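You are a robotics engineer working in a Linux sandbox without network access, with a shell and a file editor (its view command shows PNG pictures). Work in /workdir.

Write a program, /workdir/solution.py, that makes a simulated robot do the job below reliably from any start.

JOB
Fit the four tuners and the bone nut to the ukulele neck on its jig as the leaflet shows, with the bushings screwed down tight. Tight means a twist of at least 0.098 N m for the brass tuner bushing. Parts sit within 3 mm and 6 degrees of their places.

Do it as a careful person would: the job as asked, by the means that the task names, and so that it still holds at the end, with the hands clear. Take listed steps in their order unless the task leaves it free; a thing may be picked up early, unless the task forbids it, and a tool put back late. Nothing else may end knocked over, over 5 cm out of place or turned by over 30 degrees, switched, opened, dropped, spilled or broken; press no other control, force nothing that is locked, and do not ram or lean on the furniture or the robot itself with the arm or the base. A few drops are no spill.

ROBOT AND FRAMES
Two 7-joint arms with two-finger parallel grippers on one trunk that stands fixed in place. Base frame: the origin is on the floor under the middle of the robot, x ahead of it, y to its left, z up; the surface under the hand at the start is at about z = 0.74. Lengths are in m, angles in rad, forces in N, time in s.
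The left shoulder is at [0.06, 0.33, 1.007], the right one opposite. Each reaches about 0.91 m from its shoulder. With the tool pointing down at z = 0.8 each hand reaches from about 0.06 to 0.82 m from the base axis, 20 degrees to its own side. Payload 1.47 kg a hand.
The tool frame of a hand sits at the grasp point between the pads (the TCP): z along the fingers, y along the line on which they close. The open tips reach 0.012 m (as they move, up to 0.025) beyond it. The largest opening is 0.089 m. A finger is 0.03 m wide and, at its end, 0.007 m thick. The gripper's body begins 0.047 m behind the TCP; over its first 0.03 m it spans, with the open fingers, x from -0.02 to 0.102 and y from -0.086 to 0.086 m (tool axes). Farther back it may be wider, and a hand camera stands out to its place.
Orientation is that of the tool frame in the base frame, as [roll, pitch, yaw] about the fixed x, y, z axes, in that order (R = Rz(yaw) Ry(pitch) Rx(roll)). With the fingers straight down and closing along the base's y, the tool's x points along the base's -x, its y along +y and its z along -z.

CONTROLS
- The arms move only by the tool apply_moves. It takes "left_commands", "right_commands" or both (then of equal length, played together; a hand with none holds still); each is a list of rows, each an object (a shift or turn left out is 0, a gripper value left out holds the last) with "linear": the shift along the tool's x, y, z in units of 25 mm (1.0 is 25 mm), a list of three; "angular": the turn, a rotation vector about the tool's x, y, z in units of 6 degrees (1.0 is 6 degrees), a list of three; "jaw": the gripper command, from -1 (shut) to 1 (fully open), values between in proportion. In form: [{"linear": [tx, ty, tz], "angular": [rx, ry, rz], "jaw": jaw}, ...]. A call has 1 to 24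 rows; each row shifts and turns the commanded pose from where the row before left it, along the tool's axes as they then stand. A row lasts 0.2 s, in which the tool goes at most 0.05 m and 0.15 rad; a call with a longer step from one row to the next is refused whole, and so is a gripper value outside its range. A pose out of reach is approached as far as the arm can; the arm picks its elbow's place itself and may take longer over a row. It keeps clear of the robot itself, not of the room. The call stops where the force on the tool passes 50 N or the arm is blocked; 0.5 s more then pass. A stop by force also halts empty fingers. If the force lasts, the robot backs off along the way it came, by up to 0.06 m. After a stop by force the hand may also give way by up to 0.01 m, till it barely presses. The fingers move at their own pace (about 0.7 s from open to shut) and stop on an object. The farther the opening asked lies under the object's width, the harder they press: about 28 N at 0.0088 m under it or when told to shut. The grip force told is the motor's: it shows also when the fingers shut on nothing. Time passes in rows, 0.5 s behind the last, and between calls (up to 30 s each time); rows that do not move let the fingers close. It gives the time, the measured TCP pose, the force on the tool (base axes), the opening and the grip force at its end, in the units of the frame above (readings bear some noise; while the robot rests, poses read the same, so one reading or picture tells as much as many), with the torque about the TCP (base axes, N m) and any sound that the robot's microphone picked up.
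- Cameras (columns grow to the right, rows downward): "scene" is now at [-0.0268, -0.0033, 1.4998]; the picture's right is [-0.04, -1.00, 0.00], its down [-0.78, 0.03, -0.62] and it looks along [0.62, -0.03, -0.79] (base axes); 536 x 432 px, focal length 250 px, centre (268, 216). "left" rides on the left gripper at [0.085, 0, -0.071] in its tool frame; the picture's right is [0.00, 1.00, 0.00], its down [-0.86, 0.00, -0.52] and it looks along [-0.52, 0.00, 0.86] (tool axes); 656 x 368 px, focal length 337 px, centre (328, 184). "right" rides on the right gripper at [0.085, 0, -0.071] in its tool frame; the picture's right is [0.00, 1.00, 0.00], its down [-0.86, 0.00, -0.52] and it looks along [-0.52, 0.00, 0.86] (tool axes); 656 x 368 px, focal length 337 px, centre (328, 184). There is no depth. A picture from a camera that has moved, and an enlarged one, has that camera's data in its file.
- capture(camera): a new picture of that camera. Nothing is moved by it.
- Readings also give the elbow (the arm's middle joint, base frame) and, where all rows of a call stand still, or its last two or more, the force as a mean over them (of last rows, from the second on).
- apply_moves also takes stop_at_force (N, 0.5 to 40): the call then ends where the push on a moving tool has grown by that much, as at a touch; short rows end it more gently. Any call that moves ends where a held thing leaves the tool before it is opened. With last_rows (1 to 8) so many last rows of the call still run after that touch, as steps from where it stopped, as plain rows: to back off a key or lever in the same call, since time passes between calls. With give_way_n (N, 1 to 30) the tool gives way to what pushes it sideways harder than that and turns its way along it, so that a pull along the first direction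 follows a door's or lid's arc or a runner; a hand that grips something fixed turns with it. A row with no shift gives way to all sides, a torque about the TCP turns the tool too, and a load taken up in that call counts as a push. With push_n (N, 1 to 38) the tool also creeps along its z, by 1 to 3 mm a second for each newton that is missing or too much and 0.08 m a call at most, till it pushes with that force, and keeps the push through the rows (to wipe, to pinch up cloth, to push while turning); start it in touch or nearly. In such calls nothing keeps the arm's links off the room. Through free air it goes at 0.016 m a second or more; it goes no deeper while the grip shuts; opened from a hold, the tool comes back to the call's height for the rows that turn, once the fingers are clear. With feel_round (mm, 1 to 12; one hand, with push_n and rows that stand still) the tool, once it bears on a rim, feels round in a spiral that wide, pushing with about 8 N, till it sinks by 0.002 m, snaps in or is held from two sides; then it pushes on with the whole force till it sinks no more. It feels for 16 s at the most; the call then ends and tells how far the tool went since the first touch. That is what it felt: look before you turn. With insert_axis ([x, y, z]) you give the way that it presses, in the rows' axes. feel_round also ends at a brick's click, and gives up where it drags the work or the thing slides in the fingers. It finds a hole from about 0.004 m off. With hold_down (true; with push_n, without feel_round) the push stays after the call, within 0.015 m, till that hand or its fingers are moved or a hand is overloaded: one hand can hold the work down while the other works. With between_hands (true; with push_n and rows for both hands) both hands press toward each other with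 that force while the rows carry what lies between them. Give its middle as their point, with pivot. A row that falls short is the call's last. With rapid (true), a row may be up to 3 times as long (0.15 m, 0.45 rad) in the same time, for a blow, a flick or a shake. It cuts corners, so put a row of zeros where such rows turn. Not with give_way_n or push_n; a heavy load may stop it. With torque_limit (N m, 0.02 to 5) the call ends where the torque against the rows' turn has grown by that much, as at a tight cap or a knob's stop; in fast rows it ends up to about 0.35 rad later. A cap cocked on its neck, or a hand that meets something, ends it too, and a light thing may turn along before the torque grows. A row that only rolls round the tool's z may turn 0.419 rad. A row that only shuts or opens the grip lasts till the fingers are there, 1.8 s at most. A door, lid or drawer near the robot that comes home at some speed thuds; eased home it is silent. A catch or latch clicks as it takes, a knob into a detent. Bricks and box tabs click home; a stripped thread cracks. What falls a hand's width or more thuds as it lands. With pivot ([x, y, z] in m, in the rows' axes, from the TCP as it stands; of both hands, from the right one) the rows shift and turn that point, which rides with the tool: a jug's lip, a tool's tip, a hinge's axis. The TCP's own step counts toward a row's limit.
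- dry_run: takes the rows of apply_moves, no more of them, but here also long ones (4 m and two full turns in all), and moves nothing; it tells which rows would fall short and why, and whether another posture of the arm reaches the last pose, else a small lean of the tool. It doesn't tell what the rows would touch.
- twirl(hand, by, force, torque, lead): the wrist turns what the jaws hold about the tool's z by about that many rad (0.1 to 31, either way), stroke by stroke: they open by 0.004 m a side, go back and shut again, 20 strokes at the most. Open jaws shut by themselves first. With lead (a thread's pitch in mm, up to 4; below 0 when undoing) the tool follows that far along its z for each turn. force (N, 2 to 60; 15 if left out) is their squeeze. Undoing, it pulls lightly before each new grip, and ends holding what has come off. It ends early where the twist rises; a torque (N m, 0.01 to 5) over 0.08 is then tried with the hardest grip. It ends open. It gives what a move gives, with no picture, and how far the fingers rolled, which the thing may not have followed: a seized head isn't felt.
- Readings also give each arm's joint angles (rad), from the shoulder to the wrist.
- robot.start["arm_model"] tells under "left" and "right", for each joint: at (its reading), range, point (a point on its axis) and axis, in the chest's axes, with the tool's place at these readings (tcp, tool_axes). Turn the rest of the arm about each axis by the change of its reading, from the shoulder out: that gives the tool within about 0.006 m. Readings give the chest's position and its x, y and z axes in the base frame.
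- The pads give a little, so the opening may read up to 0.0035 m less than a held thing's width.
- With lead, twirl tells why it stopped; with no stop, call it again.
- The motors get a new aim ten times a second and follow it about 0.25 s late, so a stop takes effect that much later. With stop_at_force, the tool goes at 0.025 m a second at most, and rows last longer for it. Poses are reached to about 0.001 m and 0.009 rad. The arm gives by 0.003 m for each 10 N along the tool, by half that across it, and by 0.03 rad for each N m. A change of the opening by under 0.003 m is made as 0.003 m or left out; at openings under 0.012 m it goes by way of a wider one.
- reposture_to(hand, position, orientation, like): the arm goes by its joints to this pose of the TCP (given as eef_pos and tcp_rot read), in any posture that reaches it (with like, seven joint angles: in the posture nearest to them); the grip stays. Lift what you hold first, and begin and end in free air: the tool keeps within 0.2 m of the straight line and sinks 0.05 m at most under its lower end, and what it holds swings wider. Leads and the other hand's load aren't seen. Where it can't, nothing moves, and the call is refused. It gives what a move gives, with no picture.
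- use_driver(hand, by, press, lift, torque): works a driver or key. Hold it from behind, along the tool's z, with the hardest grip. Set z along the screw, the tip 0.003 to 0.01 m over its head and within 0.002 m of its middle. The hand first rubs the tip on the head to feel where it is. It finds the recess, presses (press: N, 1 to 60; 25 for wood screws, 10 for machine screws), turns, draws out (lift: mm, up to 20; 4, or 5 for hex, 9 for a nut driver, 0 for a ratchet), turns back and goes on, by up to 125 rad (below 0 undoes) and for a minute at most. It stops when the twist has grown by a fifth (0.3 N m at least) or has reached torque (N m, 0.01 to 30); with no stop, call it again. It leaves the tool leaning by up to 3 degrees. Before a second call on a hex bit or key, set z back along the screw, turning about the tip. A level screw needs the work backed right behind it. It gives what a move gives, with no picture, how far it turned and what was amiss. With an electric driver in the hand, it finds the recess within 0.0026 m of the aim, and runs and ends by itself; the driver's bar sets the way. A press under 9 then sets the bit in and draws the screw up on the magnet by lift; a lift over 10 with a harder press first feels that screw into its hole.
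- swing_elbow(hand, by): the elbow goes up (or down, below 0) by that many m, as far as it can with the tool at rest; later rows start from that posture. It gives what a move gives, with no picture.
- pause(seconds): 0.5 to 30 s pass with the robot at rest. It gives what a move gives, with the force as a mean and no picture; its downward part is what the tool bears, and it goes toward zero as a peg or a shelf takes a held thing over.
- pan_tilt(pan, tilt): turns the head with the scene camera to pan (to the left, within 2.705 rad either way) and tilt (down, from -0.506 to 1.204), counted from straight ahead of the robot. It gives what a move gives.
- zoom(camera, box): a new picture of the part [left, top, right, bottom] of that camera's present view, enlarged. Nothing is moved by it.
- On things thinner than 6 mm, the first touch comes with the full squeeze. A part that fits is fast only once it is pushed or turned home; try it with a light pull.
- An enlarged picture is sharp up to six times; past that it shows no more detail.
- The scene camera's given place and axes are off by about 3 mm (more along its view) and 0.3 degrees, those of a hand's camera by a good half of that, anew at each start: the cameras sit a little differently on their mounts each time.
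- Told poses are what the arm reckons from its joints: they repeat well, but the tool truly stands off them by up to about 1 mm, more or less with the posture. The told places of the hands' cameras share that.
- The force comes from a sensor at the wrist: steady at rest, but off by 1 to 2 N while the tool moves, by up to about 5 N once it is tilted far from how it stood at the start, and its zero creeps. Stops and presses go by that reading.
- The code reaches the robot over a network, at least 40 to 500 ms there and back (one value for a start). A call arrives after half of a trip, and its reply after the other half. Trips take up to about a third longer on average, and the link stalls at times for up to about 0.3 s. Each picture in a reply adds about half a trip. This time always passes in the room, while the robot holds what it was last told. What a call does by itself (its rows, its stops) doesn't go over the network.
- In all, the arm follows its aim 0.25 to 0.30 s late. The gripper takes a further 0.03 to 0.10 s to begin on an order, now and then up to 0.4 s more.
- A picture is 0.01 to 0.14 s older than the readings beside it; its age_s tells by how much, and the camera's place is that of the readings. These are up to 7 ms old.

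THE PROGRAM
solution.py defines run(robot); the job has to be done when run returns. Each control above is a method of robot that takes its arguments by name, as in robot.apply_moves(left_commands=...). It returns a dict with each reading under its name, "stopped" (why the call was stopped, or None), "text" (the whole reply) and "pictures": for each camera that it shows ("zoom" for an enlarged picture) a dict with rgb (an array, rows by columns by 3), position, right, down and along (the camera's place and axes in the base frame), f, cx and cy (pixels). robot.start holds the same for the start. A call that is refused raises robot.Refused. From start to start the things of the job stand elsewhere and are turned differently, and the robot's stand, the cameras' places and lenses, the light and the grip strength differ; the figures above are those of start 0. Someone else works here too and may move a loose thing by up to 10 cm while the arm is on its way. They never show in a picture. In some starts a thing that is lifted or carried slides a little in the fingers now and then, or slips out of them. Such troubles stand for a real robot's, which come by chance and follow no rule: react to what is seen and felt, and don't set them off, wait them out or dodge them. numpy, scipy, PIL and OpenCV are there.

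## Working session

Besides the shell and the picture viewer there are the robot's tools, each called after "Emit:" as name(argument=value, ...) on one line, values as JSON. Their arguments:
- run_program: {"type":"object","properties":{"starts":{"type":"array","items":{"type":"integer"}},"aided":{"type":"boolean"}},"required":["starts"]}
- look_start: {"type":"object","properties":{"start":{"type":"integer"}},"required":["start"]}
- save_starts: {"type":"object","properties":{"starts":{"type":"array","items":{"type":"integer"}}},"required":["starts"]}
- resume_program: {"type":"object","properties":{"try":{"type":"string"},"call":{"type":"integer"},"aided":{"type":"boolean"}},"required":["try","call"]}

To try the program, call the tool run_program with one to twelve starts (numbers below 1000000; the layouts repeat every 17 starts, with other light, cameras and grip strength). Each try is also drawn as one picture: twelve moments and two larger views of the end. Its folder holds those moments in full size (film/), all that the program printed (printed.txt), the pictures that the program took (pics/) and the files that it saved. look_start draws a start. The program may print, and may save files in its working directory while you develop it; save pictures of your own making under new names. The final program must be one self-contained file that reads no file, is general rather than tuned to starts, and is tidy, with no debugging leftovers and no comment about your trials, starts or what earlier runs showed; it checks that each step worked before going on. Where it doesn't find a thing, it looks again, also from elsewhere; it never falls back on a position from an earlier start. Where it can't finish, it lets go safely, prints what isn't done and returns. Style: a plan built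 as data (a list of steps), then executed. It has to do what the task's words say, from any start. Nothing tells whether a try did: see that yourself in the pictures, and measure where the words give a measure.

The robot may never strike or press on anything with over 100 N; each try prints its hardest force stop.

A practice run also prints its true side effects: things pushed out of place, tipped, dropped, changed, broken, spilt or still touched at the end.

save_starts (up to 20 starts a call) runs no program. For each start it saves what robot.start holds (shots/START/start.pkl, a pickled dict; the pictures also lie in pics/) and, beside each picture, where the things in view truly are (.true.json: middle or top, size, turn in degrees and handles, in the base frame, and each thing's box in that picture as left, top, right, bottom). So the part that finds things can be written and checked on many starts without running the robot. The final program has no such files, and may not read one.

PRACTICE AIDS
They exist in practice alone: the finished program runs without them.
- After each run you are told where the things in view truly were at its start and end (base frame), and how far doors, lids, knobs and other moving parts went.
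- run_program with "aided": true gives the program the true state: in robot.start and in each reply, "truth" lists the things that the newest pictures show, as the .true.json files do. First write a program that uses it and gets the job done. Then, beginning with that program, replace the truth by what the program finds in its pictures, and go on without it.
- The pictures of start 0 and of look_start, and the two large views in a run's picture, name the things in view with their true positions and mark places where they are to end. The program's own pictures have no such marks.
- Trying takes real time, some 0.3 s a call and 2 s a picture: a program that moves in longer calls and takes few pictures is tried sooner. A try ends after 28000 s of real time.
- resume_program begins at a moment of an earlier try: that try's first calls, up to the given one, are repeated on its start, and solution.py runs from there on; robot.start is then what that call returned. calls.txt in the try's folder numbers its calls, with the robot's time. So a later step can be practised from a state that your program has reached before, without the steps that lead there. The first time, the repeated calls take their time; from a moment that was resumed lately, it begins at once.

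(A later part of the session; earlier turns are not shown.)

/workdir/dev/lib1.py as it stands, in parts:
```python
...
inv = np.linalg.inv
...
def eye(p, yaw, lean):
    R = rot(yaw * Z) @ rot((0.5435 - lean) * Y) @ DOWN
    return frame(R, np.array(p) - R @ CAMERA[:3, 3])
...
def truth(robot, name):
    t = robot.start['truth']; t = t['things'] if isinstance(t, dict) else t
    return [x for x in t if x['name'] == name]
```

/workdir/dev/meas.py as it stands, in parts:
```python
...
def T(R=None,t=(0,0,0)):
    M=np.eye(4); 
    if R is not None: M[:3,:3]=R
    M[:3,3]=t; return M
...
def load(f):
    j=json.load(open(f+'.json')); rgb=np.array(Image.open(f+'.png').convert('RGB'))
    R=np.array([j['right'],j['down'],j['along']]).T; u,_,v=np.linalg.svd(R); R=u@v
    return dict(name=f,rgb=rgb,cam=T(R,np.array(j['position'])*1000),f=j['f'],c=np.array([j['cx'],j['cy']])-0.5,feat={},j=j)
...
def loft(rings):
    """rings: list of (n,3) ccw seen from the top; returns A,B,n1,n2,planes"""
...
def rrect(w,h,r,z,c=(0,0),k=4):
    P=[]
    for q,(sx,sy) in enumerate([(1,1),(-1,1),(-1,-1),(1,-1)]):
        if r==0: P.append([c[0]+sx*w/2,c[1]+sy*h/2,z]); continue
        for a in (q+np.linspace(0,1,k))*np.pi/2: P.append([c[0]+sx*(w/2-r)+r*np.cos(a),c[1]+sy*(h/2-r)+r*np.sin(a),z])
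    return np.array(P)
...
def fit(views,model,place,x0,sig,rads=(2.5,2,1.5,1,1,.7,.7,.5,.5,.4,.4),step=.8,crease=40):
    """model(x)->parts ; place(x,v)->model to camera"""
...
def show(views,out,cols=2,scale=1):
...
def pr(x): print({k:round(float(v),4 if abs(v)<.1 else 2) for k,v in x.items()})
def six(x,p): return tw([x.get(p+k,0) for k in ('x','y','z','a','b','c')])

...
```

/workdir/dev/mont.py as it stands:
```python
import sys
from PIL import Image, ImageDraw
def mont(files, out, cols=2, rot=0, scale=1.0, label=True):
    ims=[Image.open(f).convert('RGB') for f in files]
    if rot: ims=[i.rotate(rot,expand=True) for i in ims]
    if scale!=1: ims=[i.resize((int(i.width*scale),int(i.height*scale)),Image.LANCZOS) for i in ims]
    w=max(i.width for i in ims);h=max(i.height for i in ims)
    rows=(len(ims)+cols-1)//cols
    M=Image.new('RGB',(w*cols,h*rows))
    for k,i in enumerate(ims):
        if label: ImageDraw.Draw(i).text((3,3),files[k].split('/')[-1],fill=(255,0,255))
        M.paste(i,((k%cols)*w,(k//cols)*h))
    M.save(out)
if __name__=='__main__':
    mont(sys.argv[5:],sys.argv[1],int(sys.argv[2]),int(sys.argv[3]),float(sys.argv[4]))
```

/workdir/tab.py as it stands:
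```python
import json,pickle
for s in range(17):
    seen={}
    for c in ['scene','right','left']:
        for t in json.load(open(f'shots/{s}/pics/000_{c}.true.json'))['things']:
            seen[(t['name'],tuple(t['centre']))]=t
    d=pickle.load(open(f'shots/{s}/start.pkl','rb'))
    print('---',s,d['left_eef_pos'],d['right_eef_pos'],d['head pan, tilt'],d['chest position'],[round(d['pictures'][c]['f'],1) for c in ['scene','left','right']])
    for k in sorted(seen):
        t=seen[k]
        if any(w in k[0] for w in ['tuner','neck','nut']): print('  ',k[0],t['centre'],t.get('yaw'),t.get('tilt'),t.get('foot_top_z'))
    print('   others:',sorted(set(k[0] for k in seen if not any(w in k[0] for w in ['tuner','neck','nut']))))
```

Emit:
run_program(starts=[0,1,2,3,4,5,7,10,11,12,13,16], aided=true)

```text
start 0: the program ran to its end; ended at 68 s after 48 calls; force stops 0; side effects: none; picture: runs/008_start0/film.png
truly, at the start (base frame, m): ukulele tuner middle [0.436, 0.072, 0.76], turned 18.0 degrees; ukulele tuner middle [0.587, 0.069, 0.778], turned 81.0 degrees; ukulele tuner middle [0.558, -0.077, 0.778], turned -180.0 degrees; ukulele tuner middle [0.722, -0.051, 0.75], turned -62.0 degrees; ukulele neck middle [0.495, 0.012, 0.777], turned -90.0 degrees; white bone nut middle [0.701, -0.213, 0.745], turned 14.0 degrees; brass tuner bushing middle [0.592, 0.165, 0.764], turned -118.0 degrees; brass tuner bushing middle [0.614, 0.028, 0.764], turned 83.0 degrees; brass tuner bushing middle [0.674, 0.093, 0.764], turned -150.0 degrees; brass tuner bushing middle [0.594, -0.12, 0.764], turned 82.0 degrees; polishing cloth middle [0.544, 0.33, 0.76], its own corners [[0.553, 0.29, 0.741], [0.618, 0.35, 0.741], [0.566, 0.271, 0.765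], [0.422, 0.364, 0.741]], 22% lying open; tuner jig board middle [0.575, 0.012, 0.755], turned -90.0 degrees; brass baseplate middle [0.5, -0.302, 0.747], turned -90.0 degrees; wound coil middle [0.585, -0.293, 0.746], turned -90.0 degrees; wound coil middle [0.643, -0.293, 0.746], turned -90.0 degrees; cream pickup cover middle [0.72, -0.298, 0.752], turned -90.0 degrees
truly, at the end (base frame, m): ukulele tuner middle [0.436, 0.072, 0.76], turned 18.0 degrees; ukulele tuner middle [0.587, 0.069, 0.778], turned 81.0 degrees; ukulele tuner middle [0.558, -0.077, 0.778], turned -180.0 degrees; ukulele tuner middle [0.722, -0.051, 0.75], turned -62.0 degrees; ukulele neck middle [0.495, 0.012, 0.777], turned -90.0 degrees; white bone nut middle [0.701, -0.213, 0.745], turned 14.0 degrees; brass tuner bushing middle [0.592, 0.165, 0.764], turned -118.0 degrees; brass tuner bushing middle [0.614, 0.028, 0.764], turned 83.0 degrees; brass tuner bushing middle [0.674, 0.093, 0.764], turned -150.0 degrees; brass tuner bushing middle [0.594, -0.12, 0.764], turned 82.0 degrees; brass baseplate middle [0.5, -0.302, 0.747], turned -90.0 degrees; polishing cloth middle [0.544, 0.33, 0.76], its own corners [[0.553, 0.29, 0.741], [0.618, 0.35, 0.741], [0.566, 0.271, 0.765], [0.422, 0.364, 0.741]], 22% lying open; wound coil middle [0.585, -0.293, 0.746], turned -90.0 degrees; wound coil middle [0.643, -0.293, 0.746], turned -90.0 degrees; black tone knob middle [0.538, 0.572, 0.756], turned -90.0 degrees; knurled cap nut middle [0.6, 0.57, 0.754], turned -90.0 degrees

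start 1: the program ran to its end; ended at 61 s after 48 calls; force stops 0; side effects: none; picture: runs/008_start1/film.png
truly, at the start (base frame, m): ukulele tuner middle [0.422, 0.075, 0.76], turned -123.0 degrees; ukulele tuner middle [0.558, 0.099, 0.778], turned -180.0 degrees; ukulele tuner middle [0.42, 0.016, 0.76], turned 165.0 degrees; ukulele tuner middle [0.684, 0.047, 0.778], turned -150.0 degrees; ukulele neck middle [0.495, 0.113, 0.777], turned -90.0 degrees; white bone nut middle [0.566, -0.11, 0.745], turned 100.0 degrees; brass tuner bushing middle [0.656, -0.115, 0.746], turned -29.0 degrees; brass tuner bushing middle [0.703, -0.034, 0.746], turned -109.0 degrees; brass tuner bushing middle [0.602, 0.04, 0.764], turned -88.0 degrees; brass tuner bushing middle [0.602, 0.118, 0.764], turned -9.0 degrees; brass baseplate middle [0.5, -0.202, 0.747], turned -90.0 degrees; wound coil middle [0.585, -0.192, 0.746], turned -90.0 degrees; tuner jig board middle [0.575, 0.112, 0.755], turned -90.0 degrees; wound coil middle [0.643, -0.192, 0.746], turned -90.0 degrees; polishing cloth middle [0.544, 0.43, 0.76], its own corners [[0.553, 0.39, 0.741], [0.618, 0.45, 0.741], [0.565, 0.371, 0.765], [0.422, 0.464, 0.741]], 22% lying open; cream pickup cover middle [0.72, -0.197, 0.752], turned -90.0 degrees
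truly, at the end (base frame, m): ukulele tuner middle [0.422, 0.075, 0.76], turned -123.0 degrees; ukulele tuner middle [0.558, 0.099, 0.778], turned -180.0 degrees; ukulele tuner middle [0.42, 0.016, 0.76], turned 165.0 degrees; ukulele tuner middle [0.684, 0.047, 0.778], turned -150.0 degrees; ukulele neck middle [0.495, 0.113, 0.777], turned -90.0 degrees; white bone nut middle [0.566, -0.11, 0.745], turned 100.0 degrees; brass tuner bushing middle [0.656, -0.115, 0.746], turned -29.0 degrees; brass tuner bushing middle [0.602, 0.04, 0.764], turned -88.0 degrees; brass tuner bushing middle [0.602, 0.118, 0.764], turned -9.0 degrees; polishing cloth middle [0.544, 0.43, 0.76], its own corners [[0.553, 0.39, 0.741], [0.618, 0.45, 0.741], [0.565, 0.371, 0.765], [0.422, 0.464, 0.741]], 22% lying open; brass baseplate middle [0.5, -0.202, 0.747], turned -90.0 degrees; wound coil middle [0.585, -0.192, 0.746], turned -90.0 degrees; tuner jig board middle [0.575, 0.112, 0.755], turned -90.0 degrees; wound coil middle [0.643, -0.192, 0.746], turned -90.0 degrees; ceramic bar magnet middle [0.6, -0.527, 0.744], turned -90.0 degrees; maple spacer middle [0.65, -0.527, 0.744], turned -90.0 degrees

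start 2: the program ran to its end; ended at 76 s after 48 calls; force stops 0; side effects: none; picture: runs/008_start2/film.png
truly, at the start (base frame, m): ukulele tuner middle [0.558, 0.074, 0.778], turned -180.0 degrees; ukulele tuner middle [0.403, 0.004, 0.76], turned 76.0 degrees; ukulele tuner middle [0.573, -0.086, 0.778], turned -145.0 degrees; ukulele tuner middle [0.606, 0.077, 0.778], turned -16.0 degrees; ukulele neck middle [0.495, 0.013, 0.777], turned -90.0 degrees; white bone nut middle [0.698, 0.073, 0.745], turned -166.0 degrees; brass tuner bushing middle [0.63, -0.108, 0.764], turned 28.0 degrees; brass tuner bushing middle [0.61, -0.03, 0.764], turned 58.0 degrees; brass tuner bushing middle [0.673, -0.123, 0.764], turned -7.0 degrees; brass tuner bushing middle [0.596, -0.179, 0.764], turned 105.0 degrees; polishing cloth middle [0.544, 0.33, 0.76], its own corners [[0.553, 0.29, 0.741], [0.618, 0.35, 0.741], [0.565, 0.271, 0.765], [0.422, 0.364, 0.741]], 22% lying open; brass baseplate middle [0.5, -0.302, 0.747], turned -90.0 degrees; tuner jig board middle [0.575, 0.012, 0.755], turned -90.0 degrees; wound coil middle [0.585, -0.292, 0.746], turned -90.0 degrees; wound coil middle [0.643, -0.292, 0.746], turned -90.0 degrees; wax tin middle [0.74, 0.293, 0.76], turned -90.0 degrees
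truly, at the end (base frame, m): ukulele tuner middle [0.558, 0.074, 0.778], turned -180.0 degrees; ukulele tuner middle [0.403, 0.004, 0.76], turned 76.0 degrees; ukulele tuner middle [0.573, -0.086, 0.778], turned -145.0 degrees; ukulele tuner middle [0.606, 0.077, 0.778], turned -16.0 degrees; ukulele neck middle [0.495, 0.013, 0.777], turned -90.0 degrees; white bone nut middle [0.698, 0.073, 0.745], turned -166.0 degrees; brass tuner bushing middle [0.63, -0.108, 0.764], turned 28.0 degrees; brass tuner bushing middle [0.61, -0.03, 0.764], turned 58.0 degrees; brass tuner bushing middle [0.673, -0.123, 0.764], turned -7.0 degrees; brass tuner bushing middle [0.596, -0.179, 0.764], turned 105.0 degrees; brass baseplate middle [0.5, -0.302, 0.747], turned -90.0 degrees; polishing cloth middle [0.544, 0.33, 0.76], its own corners [[0.553, 0.29, 0.741], [0.618, 0.35, 0.741], [0.565, 0.271, 0.765], [0.422, 0.364, 0.741]], 22% lying open; wound coil middle [0.585, -0.292, 0.746], turned -90.0 degrees; wound coil middle [0.643, -0.292, 0.746], turned -90.0 degrees; black tone knob middle [0.538, 0.572, 0.756], turned -90.0 degrees; knurled cap nut middle [0.6, 0.57, 0.754], turned -90.0 degrees

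start 3: the program ran to its end; ended at 62 s after 48 calls; force stops 0; side effects: none; picture: runs/008_start3/film.png
truly, at the start (base frame, m): ukulele tuner middle [0.558, 0.024, 0.778], turned -180.0 degrees; ukulele tuner middle [0.584, -0.076, 0.778], turned 175.0 degrees; ukulele tuner middle [0.408, -0.072, 0.76], turned -131.0 degrees; ukulele tuner middle [0.713, -0.11, 0.76], turned -127.0 degrees; ukulele neck middle [0.495, -0.037, 0.777], turned -90.0 degrees; white bone nut middle [0.626, -0.023, 0.763], turned -107.0 degrees; brass tuner bushing middle [0.697, -0.175, 0.746], turned -120.0 degrees; brass tuner bushing middle [0.618, -0.072, 0.764], turned 143.0 degrees; brass tuner bushing middle [0.633, -0.222, 0.764], turned 46.0 degrees; brass tuner bushing middle [0.679, -0.028, 0.764], turned 24.0 degrees; tuner jig board middle [0.575, -0.038, 0.755], turned -90.0 degrees; polishing cloth middle [0.544, 0.28, 0.76], its own corners [[0.553, 0.24, 0.741], [0.618, 0.3, 0.741], [0.565, 0.221, 0.765], [0.422, 0.314, 0.741]], 22% lying open; wax tin middle [0.74, 0.243, 0.76], turned -90.0 degrees; brass baseplate middle [0.5, -0.352, 0.747], turned -90.0 degrees; white spray cap middle [0.74, 0.328, 0.759], turned -90.0 degrees; ukulele neck leaflet middle [0.865, -0.052, 0.873], turned -91.0 degrees
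truly, at the end (base frame, m): ukulele tuner middle [0.558, 0.024, 0.778], turned -180.0 degrees; ukulele tuner middle [0.584, -0.076, 0.778], turned 175.0 degrees; ukulele tuner middle [0.408, -0.072, 0.76], turned -131.0 degrees; ukulele tuner middle [0.713, -0.11, 0.76], turned -127.0 degrees; ukulele neck middle [0.495, -0.037, 0.777], turned -90.0 degrees; white bone nut middle [0.626, -0.023, 0.763], turned -107.0 degrees; brass tuner bushing middle [0.697, -0.175, 0.746], turned -120.0 degrees; brass tuner bushing middle [0.618, -0.072, 0.764], turned 143.0 degrees; brass tuner bushing middle [0.633, -0.222, 0.764], turned 46.0 degrees; brass tuner bushing middle [0.679, -0.028, 0.764], turned 24.0 degrees; brass baseplate middle [0.5, -0.352, 0.747], turned -90.0 degrees; polishing cloth middle [0.544, 0.28, 0.76], its own corners [[0.553, 0.24, 0.741], [0.618, 0.3, 0.741], [0.565, 0.221, 0.765], [0.422, 0.314, 0.741]], 22% lying open; wound coil middle [0.585, -0.342, 0.746], turned -90.0 degrees; wound coil middle [0.643, -0.342, 0.746], turned -90.0 degrees; cream pickup cover middle [0.72, -0.347, 0.752], turned -90.0 degrees; white spray cap middle [0.74, 0.328, 0.759], turned -90.0 degrees

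start 4: the program ran to its end; ended at 61 s after 48 calls; force stops 0; side effects: none; picture: runs/008_start4/film.png
truly, at the start (base frame, m): ukulele tuner middle [0.658, 0.074, 0.778], turned -180.0 degrees; ukulele tuner middle [0.658, -0.001, 0.778], turned -180.0 degrees; ukulele tuner middle [0.507, 0.009, 0.76], turned 122.0 degrees; ukulele tuner middle [0.721, 0.04, 0.778], turned -89.0 degrees; ukulele neck middle [0.595, 0.013, 0.777], turned -90.0 degrees; white bone nut middle [0.701, 0.001, 0.763], turned -60.0 degrees; brass tuner bushing middle [0.701, -0.106, 0.764], turned 103.0 degrees; brass tuner bushing middle [0.728, -0.051, 0.764], turned -174.0 degrees; brass tuner bushing middle [0.616, -0.211, 0.747], turned -54.0 degrees; polishing cloth middle [0.644, 0.33, 0.76], its own corners [[0.653, 0.29, 0.741], [0.718, 0.35, 0.741], [0.665, 0.271, 0.765], [0.522, 0.364, 0.741]], 22% lying open; brass baseplate middle [0.6, -0.302, 0.747], turned -90.0 degrees; tuner jig board middle [0.675, 0.012, 0.755], turned -90.0 degrees; wound coil middle [0.685, -0.292, 0.746], turned -90.0 degrees; wound coil middle [0.743, -0.292, 0.746], turned -90.0 degrees
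truly, at the end (base frame, m): ukulele tuner middle [0.658, 0.074, 0.778], turned -180.0 degrees; ukulele tuner middle [0.658, -0.001, 0.778], turned -180.0 degrees; ukulele tuner middle [0.507, 0.009, 0.76], turned 122.0 degrees; ukulele tuner middle [0.721, 0.04, 0.778], turned -89.0 degrees; ukulele neck middle [0.595, 0.013, 0.777], turned -90.0 degrees; white bone nut middle [0.701, 0.001, 0.763], turned -60.0 degrees; brass tuner bushing middle [0.701, -0.106, 0.764], turned 103.0 degrees; brass tuner bushing middle [0.616, -0.211, 0.747], turned -54.0 degrees; brass baseplate middle [0.6, -0.302, 0.747], turned -90.0 degrees; polishing cloth middle [0.644, 0.33, 0.76], its own corners [[0.653, 0.29, 0.741], [0.718, 0.35, 0.741], [0.665, 0.271, 0.765], [0.522, 0.364, 0.741]], 22% lying open; wound coil middle [0.685, -0.292, 0.746], turned -90.0 degrees; black tone knob middle [0.638, 0.572, 0.756], turned -90.0 degrees

start 5: the program ran to its end; ended at 60 s after 48 calls; force stops 0; side effects: none; picture: runs/008_start5/film.png
truly, at the start (base frame, m): ukulele tuner middle [0.632, 0.076, 0.778], turned 139.0 degrees; ukulele tuner middle [0.465, -0.041, 0.76], turned -141.0 degrees; ukulele tuner middle [0.609, -0.06, 0.778], turned -136.0 degrees; ukulele tuner middle [0.672, -0.022, 0.778], turned -150.0 degrees; ukulele neck middle [0.545, 0.013, 0.777], turned -90.0 degrees; white bone nut middle [0.707, -0.205, 0.758], turned -168.0 degrees; brass tuner bushing middle [0.651, 0.165, 0.764], turned 13.0 degrees; brass tuner bushing middle [0.699, -0.07, 0.764], turned 28.0 degrees; brass tuner bushing middle [0.722, -0.142, 0.764], turned 163.0 degrees; brass tuner bushing middle [0.638, -0.205, 0.747], turned -178.0 degrees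; brass baseplate middle [0.55, -0.302, 0.747], turned -90.0 degrees; polishing cloth middle [0.594, 0.33, 0.76], its own corners [[0.603, 0.29, 0.741], [0.668, 0.35, 0.741], [0.615, 0.271, 0.765], [0.472, 0.364, 0.741]], 22% lying open; wound coil middle [0.635, -0.292, 0.746], turned -90.0 degrees; tuner jig board middle [0.625, 0.012, 0.755], turned -90.0 degrees; wound coil middle [0.693, -0.292, 0.746], turned -90.0 degrees
truly, at the end (base frame, m): ukulele tuner middle [0.632, 0.076, 0.778], turned 139.0 degrees; ukulele tuner middle [0.465, -0.041, 0.76], turned -141.0 degrees; ukulele tuner middle [0.609, -0.06, 0.778], turned -136.0 degrees; ukulele tuner middle [0.672, -0.022, 0.778], turned -150.0 degrees; ukulele neck middle [0.545, 0.013, 0.777], turned -90.0 degrees; white bone nut middle [0.707, -0.205, 0.758], turned -168.0 degrees; brass tuner bushing middle [0.651, 0.165, 0.764], turned 13.0 degrees; brass tuner bushing middle [0.722, -0.142, 0.764], turned 163.0 degrees; brass tuner bushing middle [0.638, -0.205, 0.747], turned -178.0 degrees; brass baseplate middle [0.55, -0.302, 0.747], turned -90.0 degrees; polishing cloth middle [0.594, 0.33, 0.76], its own corners [[0.603, 0.29, 0.741], [0.668, 0.35, 0.741], [0.615, 0.271, 0.765], [0.472, 0.364, 0.741]], 22% lying open; wound coil middle [0.635, -0.292, 0.746], turned -90.0 degrees; black tone knob middle [0.588, 0.572, 0.756], turned -90.0 degrees; wound coil middle [0.693, -0.292, 0.746], turned -90.0 degrees

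start 7: the program ran to its end; ended at 64 s after 48 calls; force stops 0; side effects: none; picture: runs/008_start7/film.png
truly, at the start (base frame, m): ukulele tuner middle [0.401, -0.067, 0.76], turned 16.0 degrees; ukulele tuner middle [0.4, -0.144, 0.76], turned 144.0 degrees; ukulele tuner middle [0.558, -0.176, 0.778], turned -180.0 degrees; ukulele tuner middle [0.557, -0.345, 0.762], turned -5.0 degrees; ukulele neck middle [0.495, -0.087, 0.777], turned -90.0 degrees; white bone nut middle [0.647, -0.313, 0.755], turned -165.0 degrees; brass tuner bushing middle [0.602, -0.077, 0.764], turned 148.0 degrees; brass tuner bushing middle [0.563, -0.24, 0.764], turned 7.0 degrees; brass tuner bushing middle [0.613, -0.018, 0.764], turned -45.0 degrees; brass tuner bushing middle [0.636, -0.271, 0.764], turned 1.0 degrees; brass baseplate middle [0.5, -0.402, 0.747], turned -90.0 degrees; polishing cloth middle [0.544, 0.23, 0.76], its own corners [[0.553, 0.19, 0.741], [0.618, 0.25, 0.741], [0.565, 0.171, 0.765], [0.422, 0.264, 0.741]], 22% lying open; wound coil middle [0.585, -0.392, 0.746], turned -90.0 degrees; tuner jig board middle [0.575, -0.088, 0.755], turned -90.0 degrees; wound coil middle [0.643, -0.392, 0.746], turned -90.0 degrees
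truly, at the end (base frame, m): ukulele tuner middle [0.401, -0.067, 0.76], turned 16.0 degrees; ukulele tuner middle [0.4, -0.144, 0.76], turned 144.0 degrees; ukulele tuner middle [0.558, -0.176, 0.778], turned -180.0 degrees; ukulele tuner middle [0.557, -0.345, 0.762], turned -5.0 degrees; ukulele neck middle [0.495, -0.087, 0.777], turned -90.0 degrees; white bone nut middle [0.647, -0.313, 0.755], turned -165.0 degrees; brass tuner bushing middle [0.602, -0.077, 0.764], turned 148.0 degrees; brass tuner bushing middle [0.563, -0.24, 0.764], turned 7.0 degrees; brass tuner bushing middle [0.613, -0.018, 0.764], turned -45.0 degrees; brass tuner bushing middle [0.636, -0.271, 0.764], turned 1.0 degrees; brass baseplate middle [0.5, -0.402, 0.747], turned -90.0 degrees; polishing cloth middle [0.544, 0.23, 0.76], its own corners [[0.553, 0.19, 0.741], [0.618, 0.25, 0.741], [0.565, 0.171, 0.765], [0.422, 0.264, 0.741]], 22% lying open; black tone knob middle [0.538, 0.472, 0.756], turned -90.0 degrees; wound coil middle [0.585, -0.392, 0.746], turned -90.0 degrees; knurled cap nut middle [0.6, 0.47, 0.754], turned -90.0 degrees; wound coil middle [0.643, -0.392, 0.746], turned -90.0 degrees

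start 10: the program ran to its end; ended at 60 s after 48 calls; force stops 0; side effects: none; picture: runs/008_start10/film.png
truly, at the start (base frame, m): ukulele tuner middle [0.477, -0.054, 0.76], turned 70.0 degrees; ukulele tuner middle [0.626, -0.122, 0.778], turned -151.0 degrees; ukulele tuner middle [0.482, 0.026, 0.76], turned -22.0 degrees; ukulele tuner middle [0.675, -0.12, 0.778], turned -167.0 degrees; ukulele neck middle [0.545, -0.037, 0.777], turned -90.0 degrees; white bone nut middle [0.579, -0.26, 0.755], turned 166.0 degrees; brass tuner bushing middle [0.734, 0.088, 0.764], turned 118.0 degrees; brass tuner bushing middle [0.701, -0.029, 0.764], turned -7.0 degrees; brass tuner bushing middle [0.712, 0.022, 0.764], turned 128.0 degrees; brass tuner bushing middle [0.677, -0.064, 0.764], turned 113.0 degrees; brass baseplate middle [0.55, -0.352, 0.747], turned -90.0 degrees; wound coil middle [0.635, -0.342, 0.746], turned -90.0 degrees; wound coil middle [0.693, -0.342, 0.746], turned -90.0 degrees; cream pickup cover middle [0.77, -0.347, 0.752], turned -90.0 degrees; tuner jig board middle [0.625, -0.038, 0.755], turned -90.0 degrees; polishing cloth middle [0.594, 0.28, 0.76], its own corners [[0.603, 0.24, 0.741], [0.668, 0.3, 0.741], [0.615, 0.221, 0.765], [0.472, 0.314, 0.741]], 22% lying open
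truly, at the end (base frame, m): ukulele tuner middle [0.477, -0.054, 0.76], turned 70.0 degrees; ukulele tuner middle [0.626, -0.122, 0.778], turned -151.0 degrees; ukulele tuner middle [0.482, 0.026, 0.76], turned -22.0 degrees; ukulele tuner middle [0.675, -0.12, 0.778], turned -167.0 degrees; ukulele neck middle [0.545, -0.037, 0.777], turned -90.0 degrees; white bone nut middle [0.579, -0.26, 0.755], turned 166.0 degrees; brass tuner bushing middle [0.734, 0.088, 0.764], turned 118.0 degrees; brass tuner bushing middle [0.701, -0.029, 0.764], turned -7.0 degrees; brass tuner bushing middle [0.712, 0.022, 0.764], turned 128.0 degrees; brass tuner bushing middle [0.677, -0.064, 0.764], turned 113.0 degrees; brass baseplate middle [0.55, -0.352, 0.747], turned -90.0 degrees; polishing cloth middle [0.594, 0.28, 0.76], its own corners [[0.603, 0.24, 0.741], [0.668, 0.3, 0.741], [0.615, 0.221, 0.765], [0.472, 0.314, 0.741]], 22% lying open; wound coil middle [0.635, -0.342, 0.746], turned -90.0 degrees; black tone knob middle [0.588, 0.522, 0.756], turned -90.0 degrees; wound coil middle [0.693, -0.342, 0.746], turned -90.0 degrees; knurled cap nut middle [0.65, 0.52, 0.754], turned -90.0 degrees

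start 11: the program ran to its end; ended at 66 s after 48 calls; force stops 0; side effects: none; picture: runs/008_start11/film.png
truly, at the start (base frame, m): ukulele tuner middle [0.473, -0.043, 0.76], turned 64.0 degrees; ukulele tuner middle [0.603, -0.138, 0.778], turned 10.0 degrees; ukulele tuner middle [0.62, 0.044, 0.778], turned -45.0 degrees; ukulele tuner middle [0.691, -0.115, 0.778], turned 77.0 degrees; ukulele neck middle [0.545, -0.037, 0.777], turned -90.0 degrees; white bone nut middle [0.734, -0.018, 0.763], turned -34.0 degrees; brass tuner bushing middle [0.719, 0.058, 0.764], turned -74.0 degrees; brass tuner bushing middle [0.665, -0.034, 0.764], turned 142.0 degrees; brass tuner bushing middle [0.685, 0.009, 0.764], turned 75.0 degrees; brass tuner bushing middle [0.724, -0.24, 0.764], turned -83.0 degrees; polishing cloth middle [0.594, 0.28, 0.76], its own corners [[0.603, 0.24, 0.741], [0.668, 0.3, 0.741], [0.615, 0.221, 0.765], [0.472, 0.314, 0.741]], 22% lying open; brass baseplate middle [0.55, -0.352, 0.747], turned -90.0 degrees; tuner jig board middle [0.625, -0.038, 0.755], turned -90.0 degrees; wound coil middle [0.635, -0.342, 0.746], turned -90.0 degrees; wound coil middle [0.693, -0.342, 0.746], turned -90.0 degrees; wax tin middle [0.79, 0.243, 0.76], turned -90.0 degrees
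truly, at the end (base frame, m): ukulele tuner middle [0.473, -0.043, 0.76], turned 64.0 degrees; ukulele tuner middle [0.603, -0.138, 0.778], turned 10.0 degrees; ukulele tuner middle [0.62, 0.044, 0.778], turned -45.0 degrees; ukulele tuner middle [0.691, -0.115, 0.778], turned 77.0 degrees; ukulele neck middle [0.545, -0.037, 0.777], turned -90.0 degrees; brass tuner bushing middle [0.719, 0.058, 0.764], turned -74.0 degrees; brass tuner bushing middle [0.685, 0.009, 0.764], turned 75.0 degrees; brass tuner bushing middle [0.724, -0.24, 0.764], turned -83.0 degrees; brass baseplate middle [0.55, -0.352, 0.747], turned -90.0 degrees; polishing cloth middle [0.594, 0.28, 0.76], its own corners [[0.603, 0.24, 0.741], [0.668, 0.3, 0.741], [0.615, 0.221, 0.765], [0.472, 0.314, 0.741]], 22% lying open; wound coil middle [0.635, -0.342, 0.746], turned -90.0 degrees; black tone knob middle [0.588, 0.522, 0.756], turned -90.0 degrees; wound coil middle [0.693, -0.342, 0.746], turned -90.0 degrees; knurled cap nut middle [0.65, 0.52, 0.754], turned -90.0 degrees

start 12: the program ran to its end; ended at 72 s after 48 calls; force stops 0; side effects: none; picture: runs/008_start12/film.png
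truly, at the start (base frame, m): ukulele tuner middle [0.634, 0.108, 0.778], turned 90.0 degrees; ukulele tuner middle [0.608, 0.048, 0.778], turned -180.0 degrees; ukulele tuner middle [0.473, 0.079, 0.76], turned -137.0 degrees; ukulele tuner middle [0.773, 0.025, 0.75], turned -87.0 degrees; ukulele neck middle [0.545, 0.062, 0.777], turned -90.0 degrees; white bone nut middle [0.661, 0.06, 0.763], turned -53.0 degrees; brass tuner bushing middle [0.603, 0.189, 0.764], turned 139.0 degrees; brass tuner bushing middle [0.724, 0.169, 0.764], turned -50.0 degrees; brass tuner bushing middle [0.704, 0.085, 0.764], turned -132.0 degrees; brass tuner bushing middle [0.755, 0.122, 0.746], turned -120.0 degrees; brass baseplate middle [0.55, -0.252, 0.747], turned -90.0 degrees; wound coil middle [0.635, -0.243, 0.746], turned -90.0 degrees; tuner jig board middle [0.625, 0.062, 0.755], turned -90.0 degrees; wound coil middle [0.693, -0.243, 0.746], turned -90.0 degrees; polishing cloth middle [0.594, 0.38, 0.76], its own corners [[0.603, 0.34, 0.741], [0.668, 0.4, 0.741], [0.616, 0.321, 0.765], [0.472, 0.414, 0.741]], 22% lying open; cream pickup cover middle [0.77, -0.248, 0.752], turned -90.0 degrees
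truly, at the end (base frame, m): ukulele tuner middle [0.634, 0.108, 0.778], turned 90.0 degrees; ukulele tuner middle [0.608, 0.048, 0.778], turned -180.0 degrees; ukulele tuner middle [0.473, 0.079, 0.76], turned -137.0 degrees; ukulele tuner middle [0.773, 0.025, 0.75], turned -87.0 degrees; ukulele neck middle [0.545, 0.062, 0.777], turned -90.0 degrees; white bone nut middle [0.661, 0.06, 0.763], turned -53.0 degrees; brass tuner bushing middle [0.603, 0.189, 0.764], turned 139.0 degrees; brass tuner bushing middle [0.724, 0.169, 0.764], turned -50.0 degrees; brass tuner bushing middle [0.704, 0.085, 0.764], turned -132.0 degrees; brass tuner bushing middle [0.755, 0.122, 0.746], turned -120.0 degrees; brass baseplate middle [0.55, -0.252, 0.747], turned -90.0 degrees; polishing cloth middle [0.594, 0.38, 0.76], its own corners [[0.603, 0.34, 0.741], [0.668, 0.4, 0.741], [0.616, 0.321, 0.765], [0.472, 0.414, 0.741]], 22% lying open; wound coil middle [0.635, -0.243, 0.746], turned -90.0 degrees; wound coil middle [0.693, -0.243, 0.746], turned -90.0 degrees

start 13: the program ran to its end; ended at 64 s after 48 calls; force stops 0; side effects: none; picture: runs/008_start13/film.png
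truly, at the start (base frame, m): ukulele tuner middle [0.427, -0.062, 0.76], turned -127.0 degrees; ukulele tuner middle [0.558, -0.001, 0.778], turned -180.0 degrees; ukulele tuner middle [0.587, -0.064, 0.778], turned -108.0 degrees; ukulele tuner middle [0.597, -0.225, 0.75], turned -169.0 degrees; ukulele neck middle [0.495, 0.013, 0.777], turned -90.0 degrees; white bone nut middle [0.702, -0.177, 0.743], turned 10.0 degrees; brass tuner bushing middle [0.623, 0.072, 0.764], turned -144.0 degrees; brass tuner bushing middle [0.706, -0.087, 0.746], turned -151.0 degrees; brass tuner bushing middle [0.634, -0.07, 0.764], turned 7.0 degrees; brass tuner bushing middle [0.638, -0.013, 0.764], turned 159.0 degrees; brass baseplate middle [0.5, -0.302, 0.747], turned -90.0 degrees; polishing cloth middle [0.544, 0.33, 0.76], its own corners [[0.553, 0.29, 0.741], [0.618, 0.35, 0.741], [0.565, 0.271, 0.765], [0.422, 0.364, 0.741]], 22% lying open; tuner jig board middle [0.575, 0.012, 0.755], turned -90.0 degrees; wound coil middle [0.585, -0.292, 0.746], turned -90.0 degrees; wound coil middle [0.643, -0.292, 0.746], turned -90.0 degrees; cream pickup cover middle [0.72, -0.297, 0.752], turned -90.0 degrees
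truly, at the end (base frame, m): ukulele tuner middle [0.427, -0.062, 0.76], turned -127.0 degrees; ukulele tuner middle [0.558, -0.001, 0.778], turned -180.0 degrees; ukulele tuner middle [0.587, -0.064, 0.778], turned -108.0 degrees; ukulele tuner middle [0.597, -0.225, 0.75], turned -169.0 degrees; ukulele neck middle [0.495, 0.013, 0.777], turned -90.0 degrees; white bone nut middle [0.702, -0.177, 0.743], turned 10.0 degrees; brass tuner bushing middle [0.623, 0.072, 0.764], turned -144.0 degrees; brass tuner bushing middle [0.634, -0.07, 0.764], turned 7.0 degrees; brass tuner bushing middle [0.638, -0.013, 0.764], turned 159.0 degrees; brass baseplate middle [0.5, -0.302, 0.747], turned -90.0 degrees; polishing cloth middle [0.544, 0.33, 0.76], its own corners [[0.553, 0.29, 0.741], [0.618, 0.35, 0.741], [0.565, 0.271, 0.765], [0.422, 0.364, 0.741]], 22% lying open; wound coil middle [0.585, -0.292, 0.746], turned -90.0 degrees; wound coil middle [0.643, -0.292, 0.746], turned -90.0 degrees; black tone knob middle [0.538, 0.572, 0.756], turned -90.0 degrees; cream pickup cover middle [0.72, -0.297, 0.752], turned -90.0 degrees

start 16: the program ran to its end; ended at 62 s after 48 calls; force stops 0; side effects: none; picture: runs/008_start16/film.png
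truly, at the start (base frame, m): ukulele tuner middle [0.559, 0.073, 0.778], turned -15.0 degrees; ukulele tuner middle [0.558, -0.001, 0.778], turned -180.0 degrees; ukulele tuner middle [0.397, -0.016, 0.76], turned 61.0 degrees; ukulele tuner middle [0.622, -0.046, 0.778], turned -12.0 degrees; ukulele neck middle [0.495, 0.013, 0.777], turned -90.0 degrees; white bone nut middle [0.701, -0.217, 0.745], turned 48.0 degrees; brass tuner bushing middle [0.705, -0.061, 0.746], turned -61.0 degrees; brass tuner bushing middle [0.675, 0.115, 0.764], turned -70.0 degrees; brass tuner bushing middle [0.654, -0.098, 0.764], turned -75.0 degrees; brass tuner bushing middle [0.639, 0.05, 0.764], turned 91.0 degrees; tuner jig board middle [0.575, 0.012, 0.755], turned -90.0 degrees; polishing cloth middle [0.544, 0.33, 0.76], its own corners [[0.553, 0.29, 0.741], [0.618, 0.35, 0.741], [0.565, 0.271, 0.765], [0.422, 0.364, 0.741]], 22% lying open; brass baseplate middle [0.5, -0.302, 0.747], turned -90.0 degrees; wound coil middle [0.585, -0.292, 0.746], turned -90.0 degrees; wound coil middle [0.643, -0.292, 0.746], turned -90.0 degrees; wax tin middle [0.74, 0.293, 0.76], turned -90.0 degrees
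truly, at the end (base frame, m): ukulele tuner middle [0.559, 0.073, 0.778], turned -15.0 degrees; ukulele tuner middle [0.558, -0.001, 0.778], turned -180.0 degrees; ukulele tuner middle [0.397, -0.016, 0.76], turned 61.0 degrees; ukulele tuner middle [0.622, -0.046, 0.778], turned -12.0 degrees; ukulele neck middle [0.495, 0.013, 0.777], turned -90.0 degrees; white bone nut middle [0.701, -0.217, 0.745], turned 48.0 degrees; brass tuner bushing middle [0.705, -0.061, 0.746], turned -61.0 degrees; brass tuner bushing middle [0.675, 0.115, 0.764], turned -70.0 degrees; brass tuner bushing middle [0.654, -0.098, 0.764], turned -75.0 degrees; brass tuner bushing middle [0.639, 0.05, 0.764], turned 91.0 degrees; brass baseplate middle [0.5, -0.302, 0.747], turned -90.0 degrees; polishing cloth middle [0.544, 0.33, 0.76], its own corners [[0.553, 0.29, 0.741], [0.618, 0.35, 0.741], [0.565, 0.271, 0.765], [0.422, 0.364, 0.741]], 22% lying open; wound coil middle [0.585, -0.292, 0.746], turned -90.0 degrees; wound coil middle [0.643, -0.292, 0.746], turned -90.0 degrees; black tone knob middle [0.538, 0.572, 0.756], turned -90.0 degrees; cream pickup cover middle [0.72, -0.297, 0.752], turned -90.0 degrees
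```

```bash
cd /workdir
cat > dev/m2.py <<'E'
from meas import *
import pickle
CAM=T(Rot.from_rotvec([0,-0.5435,0]).as_matrix()@Rot.from_rotvec([0,0,np.pi/2]).as_matrix(),(85,0,-71))
V=[]
for d in sorted(glob.glob('runs/008_*')):
    for s in ('left','right'):
        v=load(f'{d}/{s}_f0'); M=np.linalg.inv(np.array(v['j']['tool']))@v['cam']
        print(d[-7:],s,(M[:3,3]).round(2),Rot.from_matrix(CAM[:3,:3].T@M[:3,:3]).as_rotvec().round(4),v['j']['width'],load(f'{d}/{s}_f2')['j']['width'])
        if len(V)>3: break
        V.append(v)
    if len(V)>3: break
E
python3 dev/m2.py; P=runs/008_start; python3 dev/mont.py v/a.png 3 0 0.75 ${P}1/left_f?.png ${P}2/right_f?.png ${P}11/left_f?.png
```

```text
_start0 left [ 84.93   0.21 -70.76] [-0.002  -0.0019  0.0008] 88.8 19.599999999999998
_start0 right [ 84.92   1.22 -70.28] [-0.0008 -0.002  -0.0013] 88.8 19.599999999999998
_start1 left [ 84.64   0.59 -70.61] [ 0.0001  0.     -0.0009] 88.8 19.599999999999998
_start1 right [ 85.25   0.94 -70.03] [-0.0001 -0.0002 -0.0009] 88.8 19.599999999999998
```

View /workdir/v/a.png

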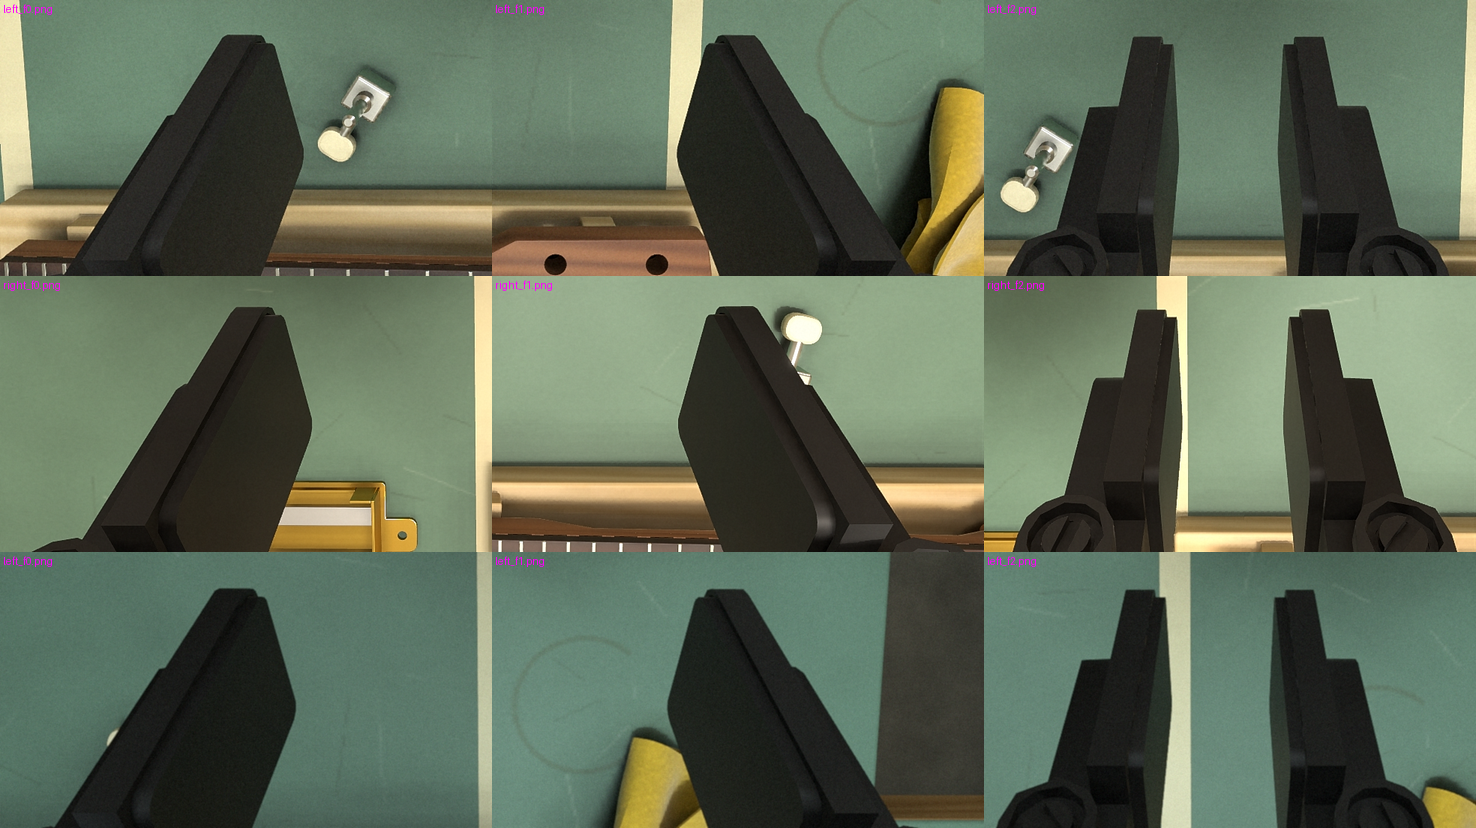

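```bash
cd /workdir; cat > dev/m2.py <<'E'
from meas import *
import pickle
CAM=T(Rot.from_rotvec([0,-0.5435,0]).as_matrix()@Rot.from_rotvec([0,0,np.pi/2]).as_matrix(),(85,0,-71))
for n in ['wide','f0','f2','s0','s3']:
    v=load(f'runs/008_start0/right_{n}'); M=np.linalg.inv(np.array(v['j']['tool']))@v['cam']
    print(n,(M[:3,3]).round(2),Rot.from_matrix(CAM[:3,:3].T@M[:3,:3]).as_rotvec().round(4))
def slab(w,r,z0,z1,y0,y1):
    o=rrect(w,z1-z0,r,0,(0,(z0+z1)/2),k=5)
    return loft([np.c_[o[:,0],np.full(len(o),y),o[:,1]] for y in (y0,y1)])
def model_for(op):
    def model(x):
        tip=x['tipo'] if op else x['tipc']; w=(x['wo'] if op else x['wc'])/2; ps=[]
        for s in (-1,1):
            ps+=[slab(x['pw'],x['pr'],tip-x['ins']-36,tip-x['ins'],s*w,s*(w+x['pt'])),slab(x['fw'],x['fr'],tip-38,tip,s*(w+x['pt']),s*(w+x['ft'])),slab(x['rw'],x['rr'],tip-38,tip-x['ri'],s*(w+x['ft']),s*(w+x['rt']))]
        return ps
    return model
def silh(parts,P,eye):
    V=P-eye; ok=np.ones(len(P),bool)
    for p in parts:
        d0=eye@p[4][:,:3].T+p[4][:,3]+0.05; dv=V@p[4][:,:3].T
        t=-d0/np.where(abs(dv)<1e-9,1e-9,dv)
        ok&=~(np.where(dv<0,t,0).max(1)<np.where(dv>=0,t,9).min(1))
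    return ok
import meas
vis0=meas.visible
def vis(parts,P,N1,N2,eye,crease): return vis0(parts,P,N1,N2,eye,179)&silh(parts,P,eye)&(P[:,2]>P[:,2].max()-27)
meas.visible=vis
x0=dict(tipo=12,tipc=25,wo=88.9,wc=19.6,pw=28,pr=3,ins=1,pt=2,fw=30,fr=4,ft=7,rw=18,rr=6,ri=7,rt=12)
groups=[]
for d in sorted(glob.glob('runs/008_*')):
    for s in ('left','right'):
        groups.append([load(f'{d}/{s}_f{j}') for j in range(3)])
# gauss-newton over shared shape + per-camera offsets, alternating
def both(x): return model_for(True)(x)+model_for(False)(x)
def vis2(parts,P,N1,N2,eye,crease):
    op=cur['open']; ps=parts[:6] if op else parts[6:]
    m=(abs(P[:,1])>35)==op
    tip=P[m,2].max()
    return m&vis0(ps,P,N1,N2,eye,179)&silh(ps,P,eye)&(P[:,2]>tip-27)
meas.visible=vis2
cur={}
def place(x,v):
    cur['open']=v['j']['width']>50
    return np.linalg.inv(CAM@six(x,v.get('key','c')))
x=dict(x0); cams=[dict(cx=0,cy=0,cz=0,ca=0,cb=0,cc=0) for g in groups]
for it in range(3):
    for g,c in zip(groups,cams):
        for v in g: v['key']='c'
        y=fit(g,both,place,{**x,**c},dict(cx=3,cy=3,cz=4,ca=.01,cb=.01,cc=.01),rads=(5,4,3,2,1,.7,.5) if it==0 else (1,.5,.3),step=1)
        c.update({k:y[k] for k in c})
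    C=np.array([list(c.values()) for c in cams]); print('mean',C.mean(0).round(4),'sd',C.std(0).round(4))
    sub=list(range(0,24,3))
    xx=dict(x); sig={k:1 for k in x0}; sig['wo']=0
    for i in sub:
        for v in groups[i]: v['key']=f'c{i}'
        for k,val in cams[i].items(): xx[f'c{i}'+k[1]]=val; sig[f'c{i}'+k[1]]=1 if k[1] in 'xyz' else .003
    y=fit(sum([groups[i] for i in sub],[]),both,place,xx,sig,rads=(1,.6,.4),step=1)
    x={k:y[k] for k in x0}; pr(x)
print(C.round(4)); print([v['res'][0] for g in groups for v in g][:24])
pickle.dump((x,C),open('dev/fing.pkl','wb'))
show(groups[0]+groups[3],'v/a.png',3,.75)
E
time python3 dev/m2.py
```

```text
wide [ 84.9    0.72 -70.1 ] [-0.0002 -0.0001 -0.0009]
f0 [ 84.92   1.22 -70.28] [-0.0008 -0.002  -0.0013]
f2 [ 84.92   1.22 -70.28] [-0.0009 -0.0019 -0.0013]
s0 [ 84.91   0.6  -70.33] [-0.0005 -0.0005  0.    ]
s3 [ 85.04  -0.81 -69.96] [ 0.0007  0.0004 -0.0001]
mean [-4.830e-02  7.041e-01  4.292e-01  2.900e-03 -1.000e-04 -2.000e-04] sd [9.2970e-01 9.6640e-01 1.9043e+00 2.6000e-03 1.7000e-03 1.6000e-03]
{'tipo': 12.09, 'tipc': 25.06, 'wo': 88.9, 'wc': 19.89, 'pw': 29.67, 'pr': 3.53, 'ins': 1.12, 'pt': 1.96, 'fw': 31.38, 'fr': 3.69, 'ft': 6.85, 'rw': 19.68, 'rr': 6.76, 'ri': 7.82, 'rt': 12.09}
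mean [-4.070e-02  1.904e-01  7.900e-02  3.400e-03 -2.000e-04 -1.000e-04] sd [9.3820e-01 9.5880e-01 1.9251e+00 2.9000e-03 2.1000e-03 1.7000e-03]
{'tipo': 12.06, 'tipc': 25.08, 'wo': 88.9, 'wc': 19.92, 'pw': 29.44, 'pr': 3.13, 'ins': 1.09, 'pt': 1.95, 'fw': 31.78, 'fr': 3.75, 'ft': 6.82, 'rw': 19.15, 'rr': 6.89, 'ri': 8.12, 'rt': 12.45}
mean [-0.0362  0.044  -0.0001  0.0033 -0.0002 -0.0001] sd [9.3630e-01 9.7450e-01 1.9357e+00 3.0000e-03 2.3000e-03 1.7000e-03]
{'tipo': 12.08, 'tipc': 25.07, 'wo': 88.9, 'wc': 19.93, 'pw': 29.19, 'pr': 2.68, 'ins': 1.12, 'pt': 1.95, 'fw': 32.09, 'fr': 3.82, 'ft': 6.8, 'rw': 16.26, 'rr': 6.0, 'ri': 8.01, 'rt': 13.67}
[[-1.5714e+00  9.4620e-01 -6.9670e-01  4.8000e-03  2.5000e-03 -8.0000e-04]
 [ 4.1910e-01 -6.5840e-01 -9.6130e-01  2.1000e-03 -1.1000e-03 -1.9000e-03]
 [ 2.1350e-01 -9.8700e-01 -2.2270e-01  3.9000e-03  6.0000e-04 -2.0000e-04]
 [-1.4089e+00 -5.1540e-01 -4.2966e+00  5.5000e-03 -1.6000e-03 -2.2000e-03]
 [ 1.6281e+00  1.6400e-01 -4.3600e-01  1.2000e-03  2.8000e-03 -2.0000e-04]
 [-7.1610e-01 -6.6900e-01 -2.1464e+00  8.5000e-03  3.0000e-04  2.0000e-04]
 [ 1.3083e+00 -1.0424e+00 -8.8430e-01  7.5000e-03  4.0000e-03 -1.3000e-03]
 [ 1.1289e+00  6.5360e-01 -1.6902e+00  5.5000e-03 -1.8000e-03 -2.4000e-03]
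 [ 1.0889e+00  2.9360e-01  1.5784e+00 -6.0000e-04  1.6000e-03  1.6000e-03]
 [-9.3280e-01  1.0390e-01 -1.0963e+00  6.1000e-03 -7.0000e-04  1.7000e-03]
 [-1.1700e-01  7.1250e-01 -2.4372e+00 -6.0000e-04  2.4000e-03 -1.2000e-03]
 [ 9.0320e-01 -1.3292e+00  1.8662e+00 -3.0000e-04 -3.6000e-03  0.0000e+00]
 [-1.0805e+00  9.7880e-01 -6.9310e-01  2.2000e-03  2.2000e-03 -1.0000e-04]
 [-7.7400e-01  9.8320e-01  6.5440e-01  6.6000e-03 -1.0000e-04 -2.5000e-03]
 [ 9.7940e-01 -8.3490e-01  2.7872e+00  4.7000e-03  2.0000e-03 -2.8000e-03]
 [-6.5500e-02 -6.2610e-01 -2.0158e+00  3.5000e-03 -3.4000e-03  1.5000e-03]
 [ 1.3782e+00 -1.4073e+00  2.0260e-01  5.6000e-03 -1.0000e-04  1.3000e-03]
 [-9.3870e-01 -8.5040e-01  5.6230e-01  8.0000e-04 -5.4000e-03 -2.6000e-03]
 [-9.2580e-01  1.8554e+00  1.6195e+00 -1.1000e-03 -2.0000e-03  2.1000e-03]
 [-2.4400e-02 -9.9640e-01  3.4978e+00  6.8000e-03 -8.0000e-04  3.0000e-04]
 [ 6.0500e-02  1.6656e+00 -7.3740e-01  3.2000e-03 -5.0000e-04  3.3000e-03]
 [-4.8500e-02  1.8740e-01  3.7379e+00 -1.4000e-03 -3.0000e-03 -9.0000e-04]
 [-8.3690e-01  1.2328e+00 -5.7280e-01 -7.0000e-04  1.7000e-03  2.3000e-03]
 [-5.3670e-01  1.1953e+00  2.3779e+00  6.3000e-03 -1.5000e-03  1.3000e-03]]
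[0.049, 0.035, 0.072, 0.035, 0.029, 0.026, 0.027, 0.036, 0.039, 0.047, 0.032, 0.087, 0.039, 0.05, 0.065, 0.052, 0.03, 0.083, 0.054, 0.057, 0.081, 0.033, 0.032, 0.092]
real	1m6.633s
user	1m4.927s
sys	0m2.422s
```

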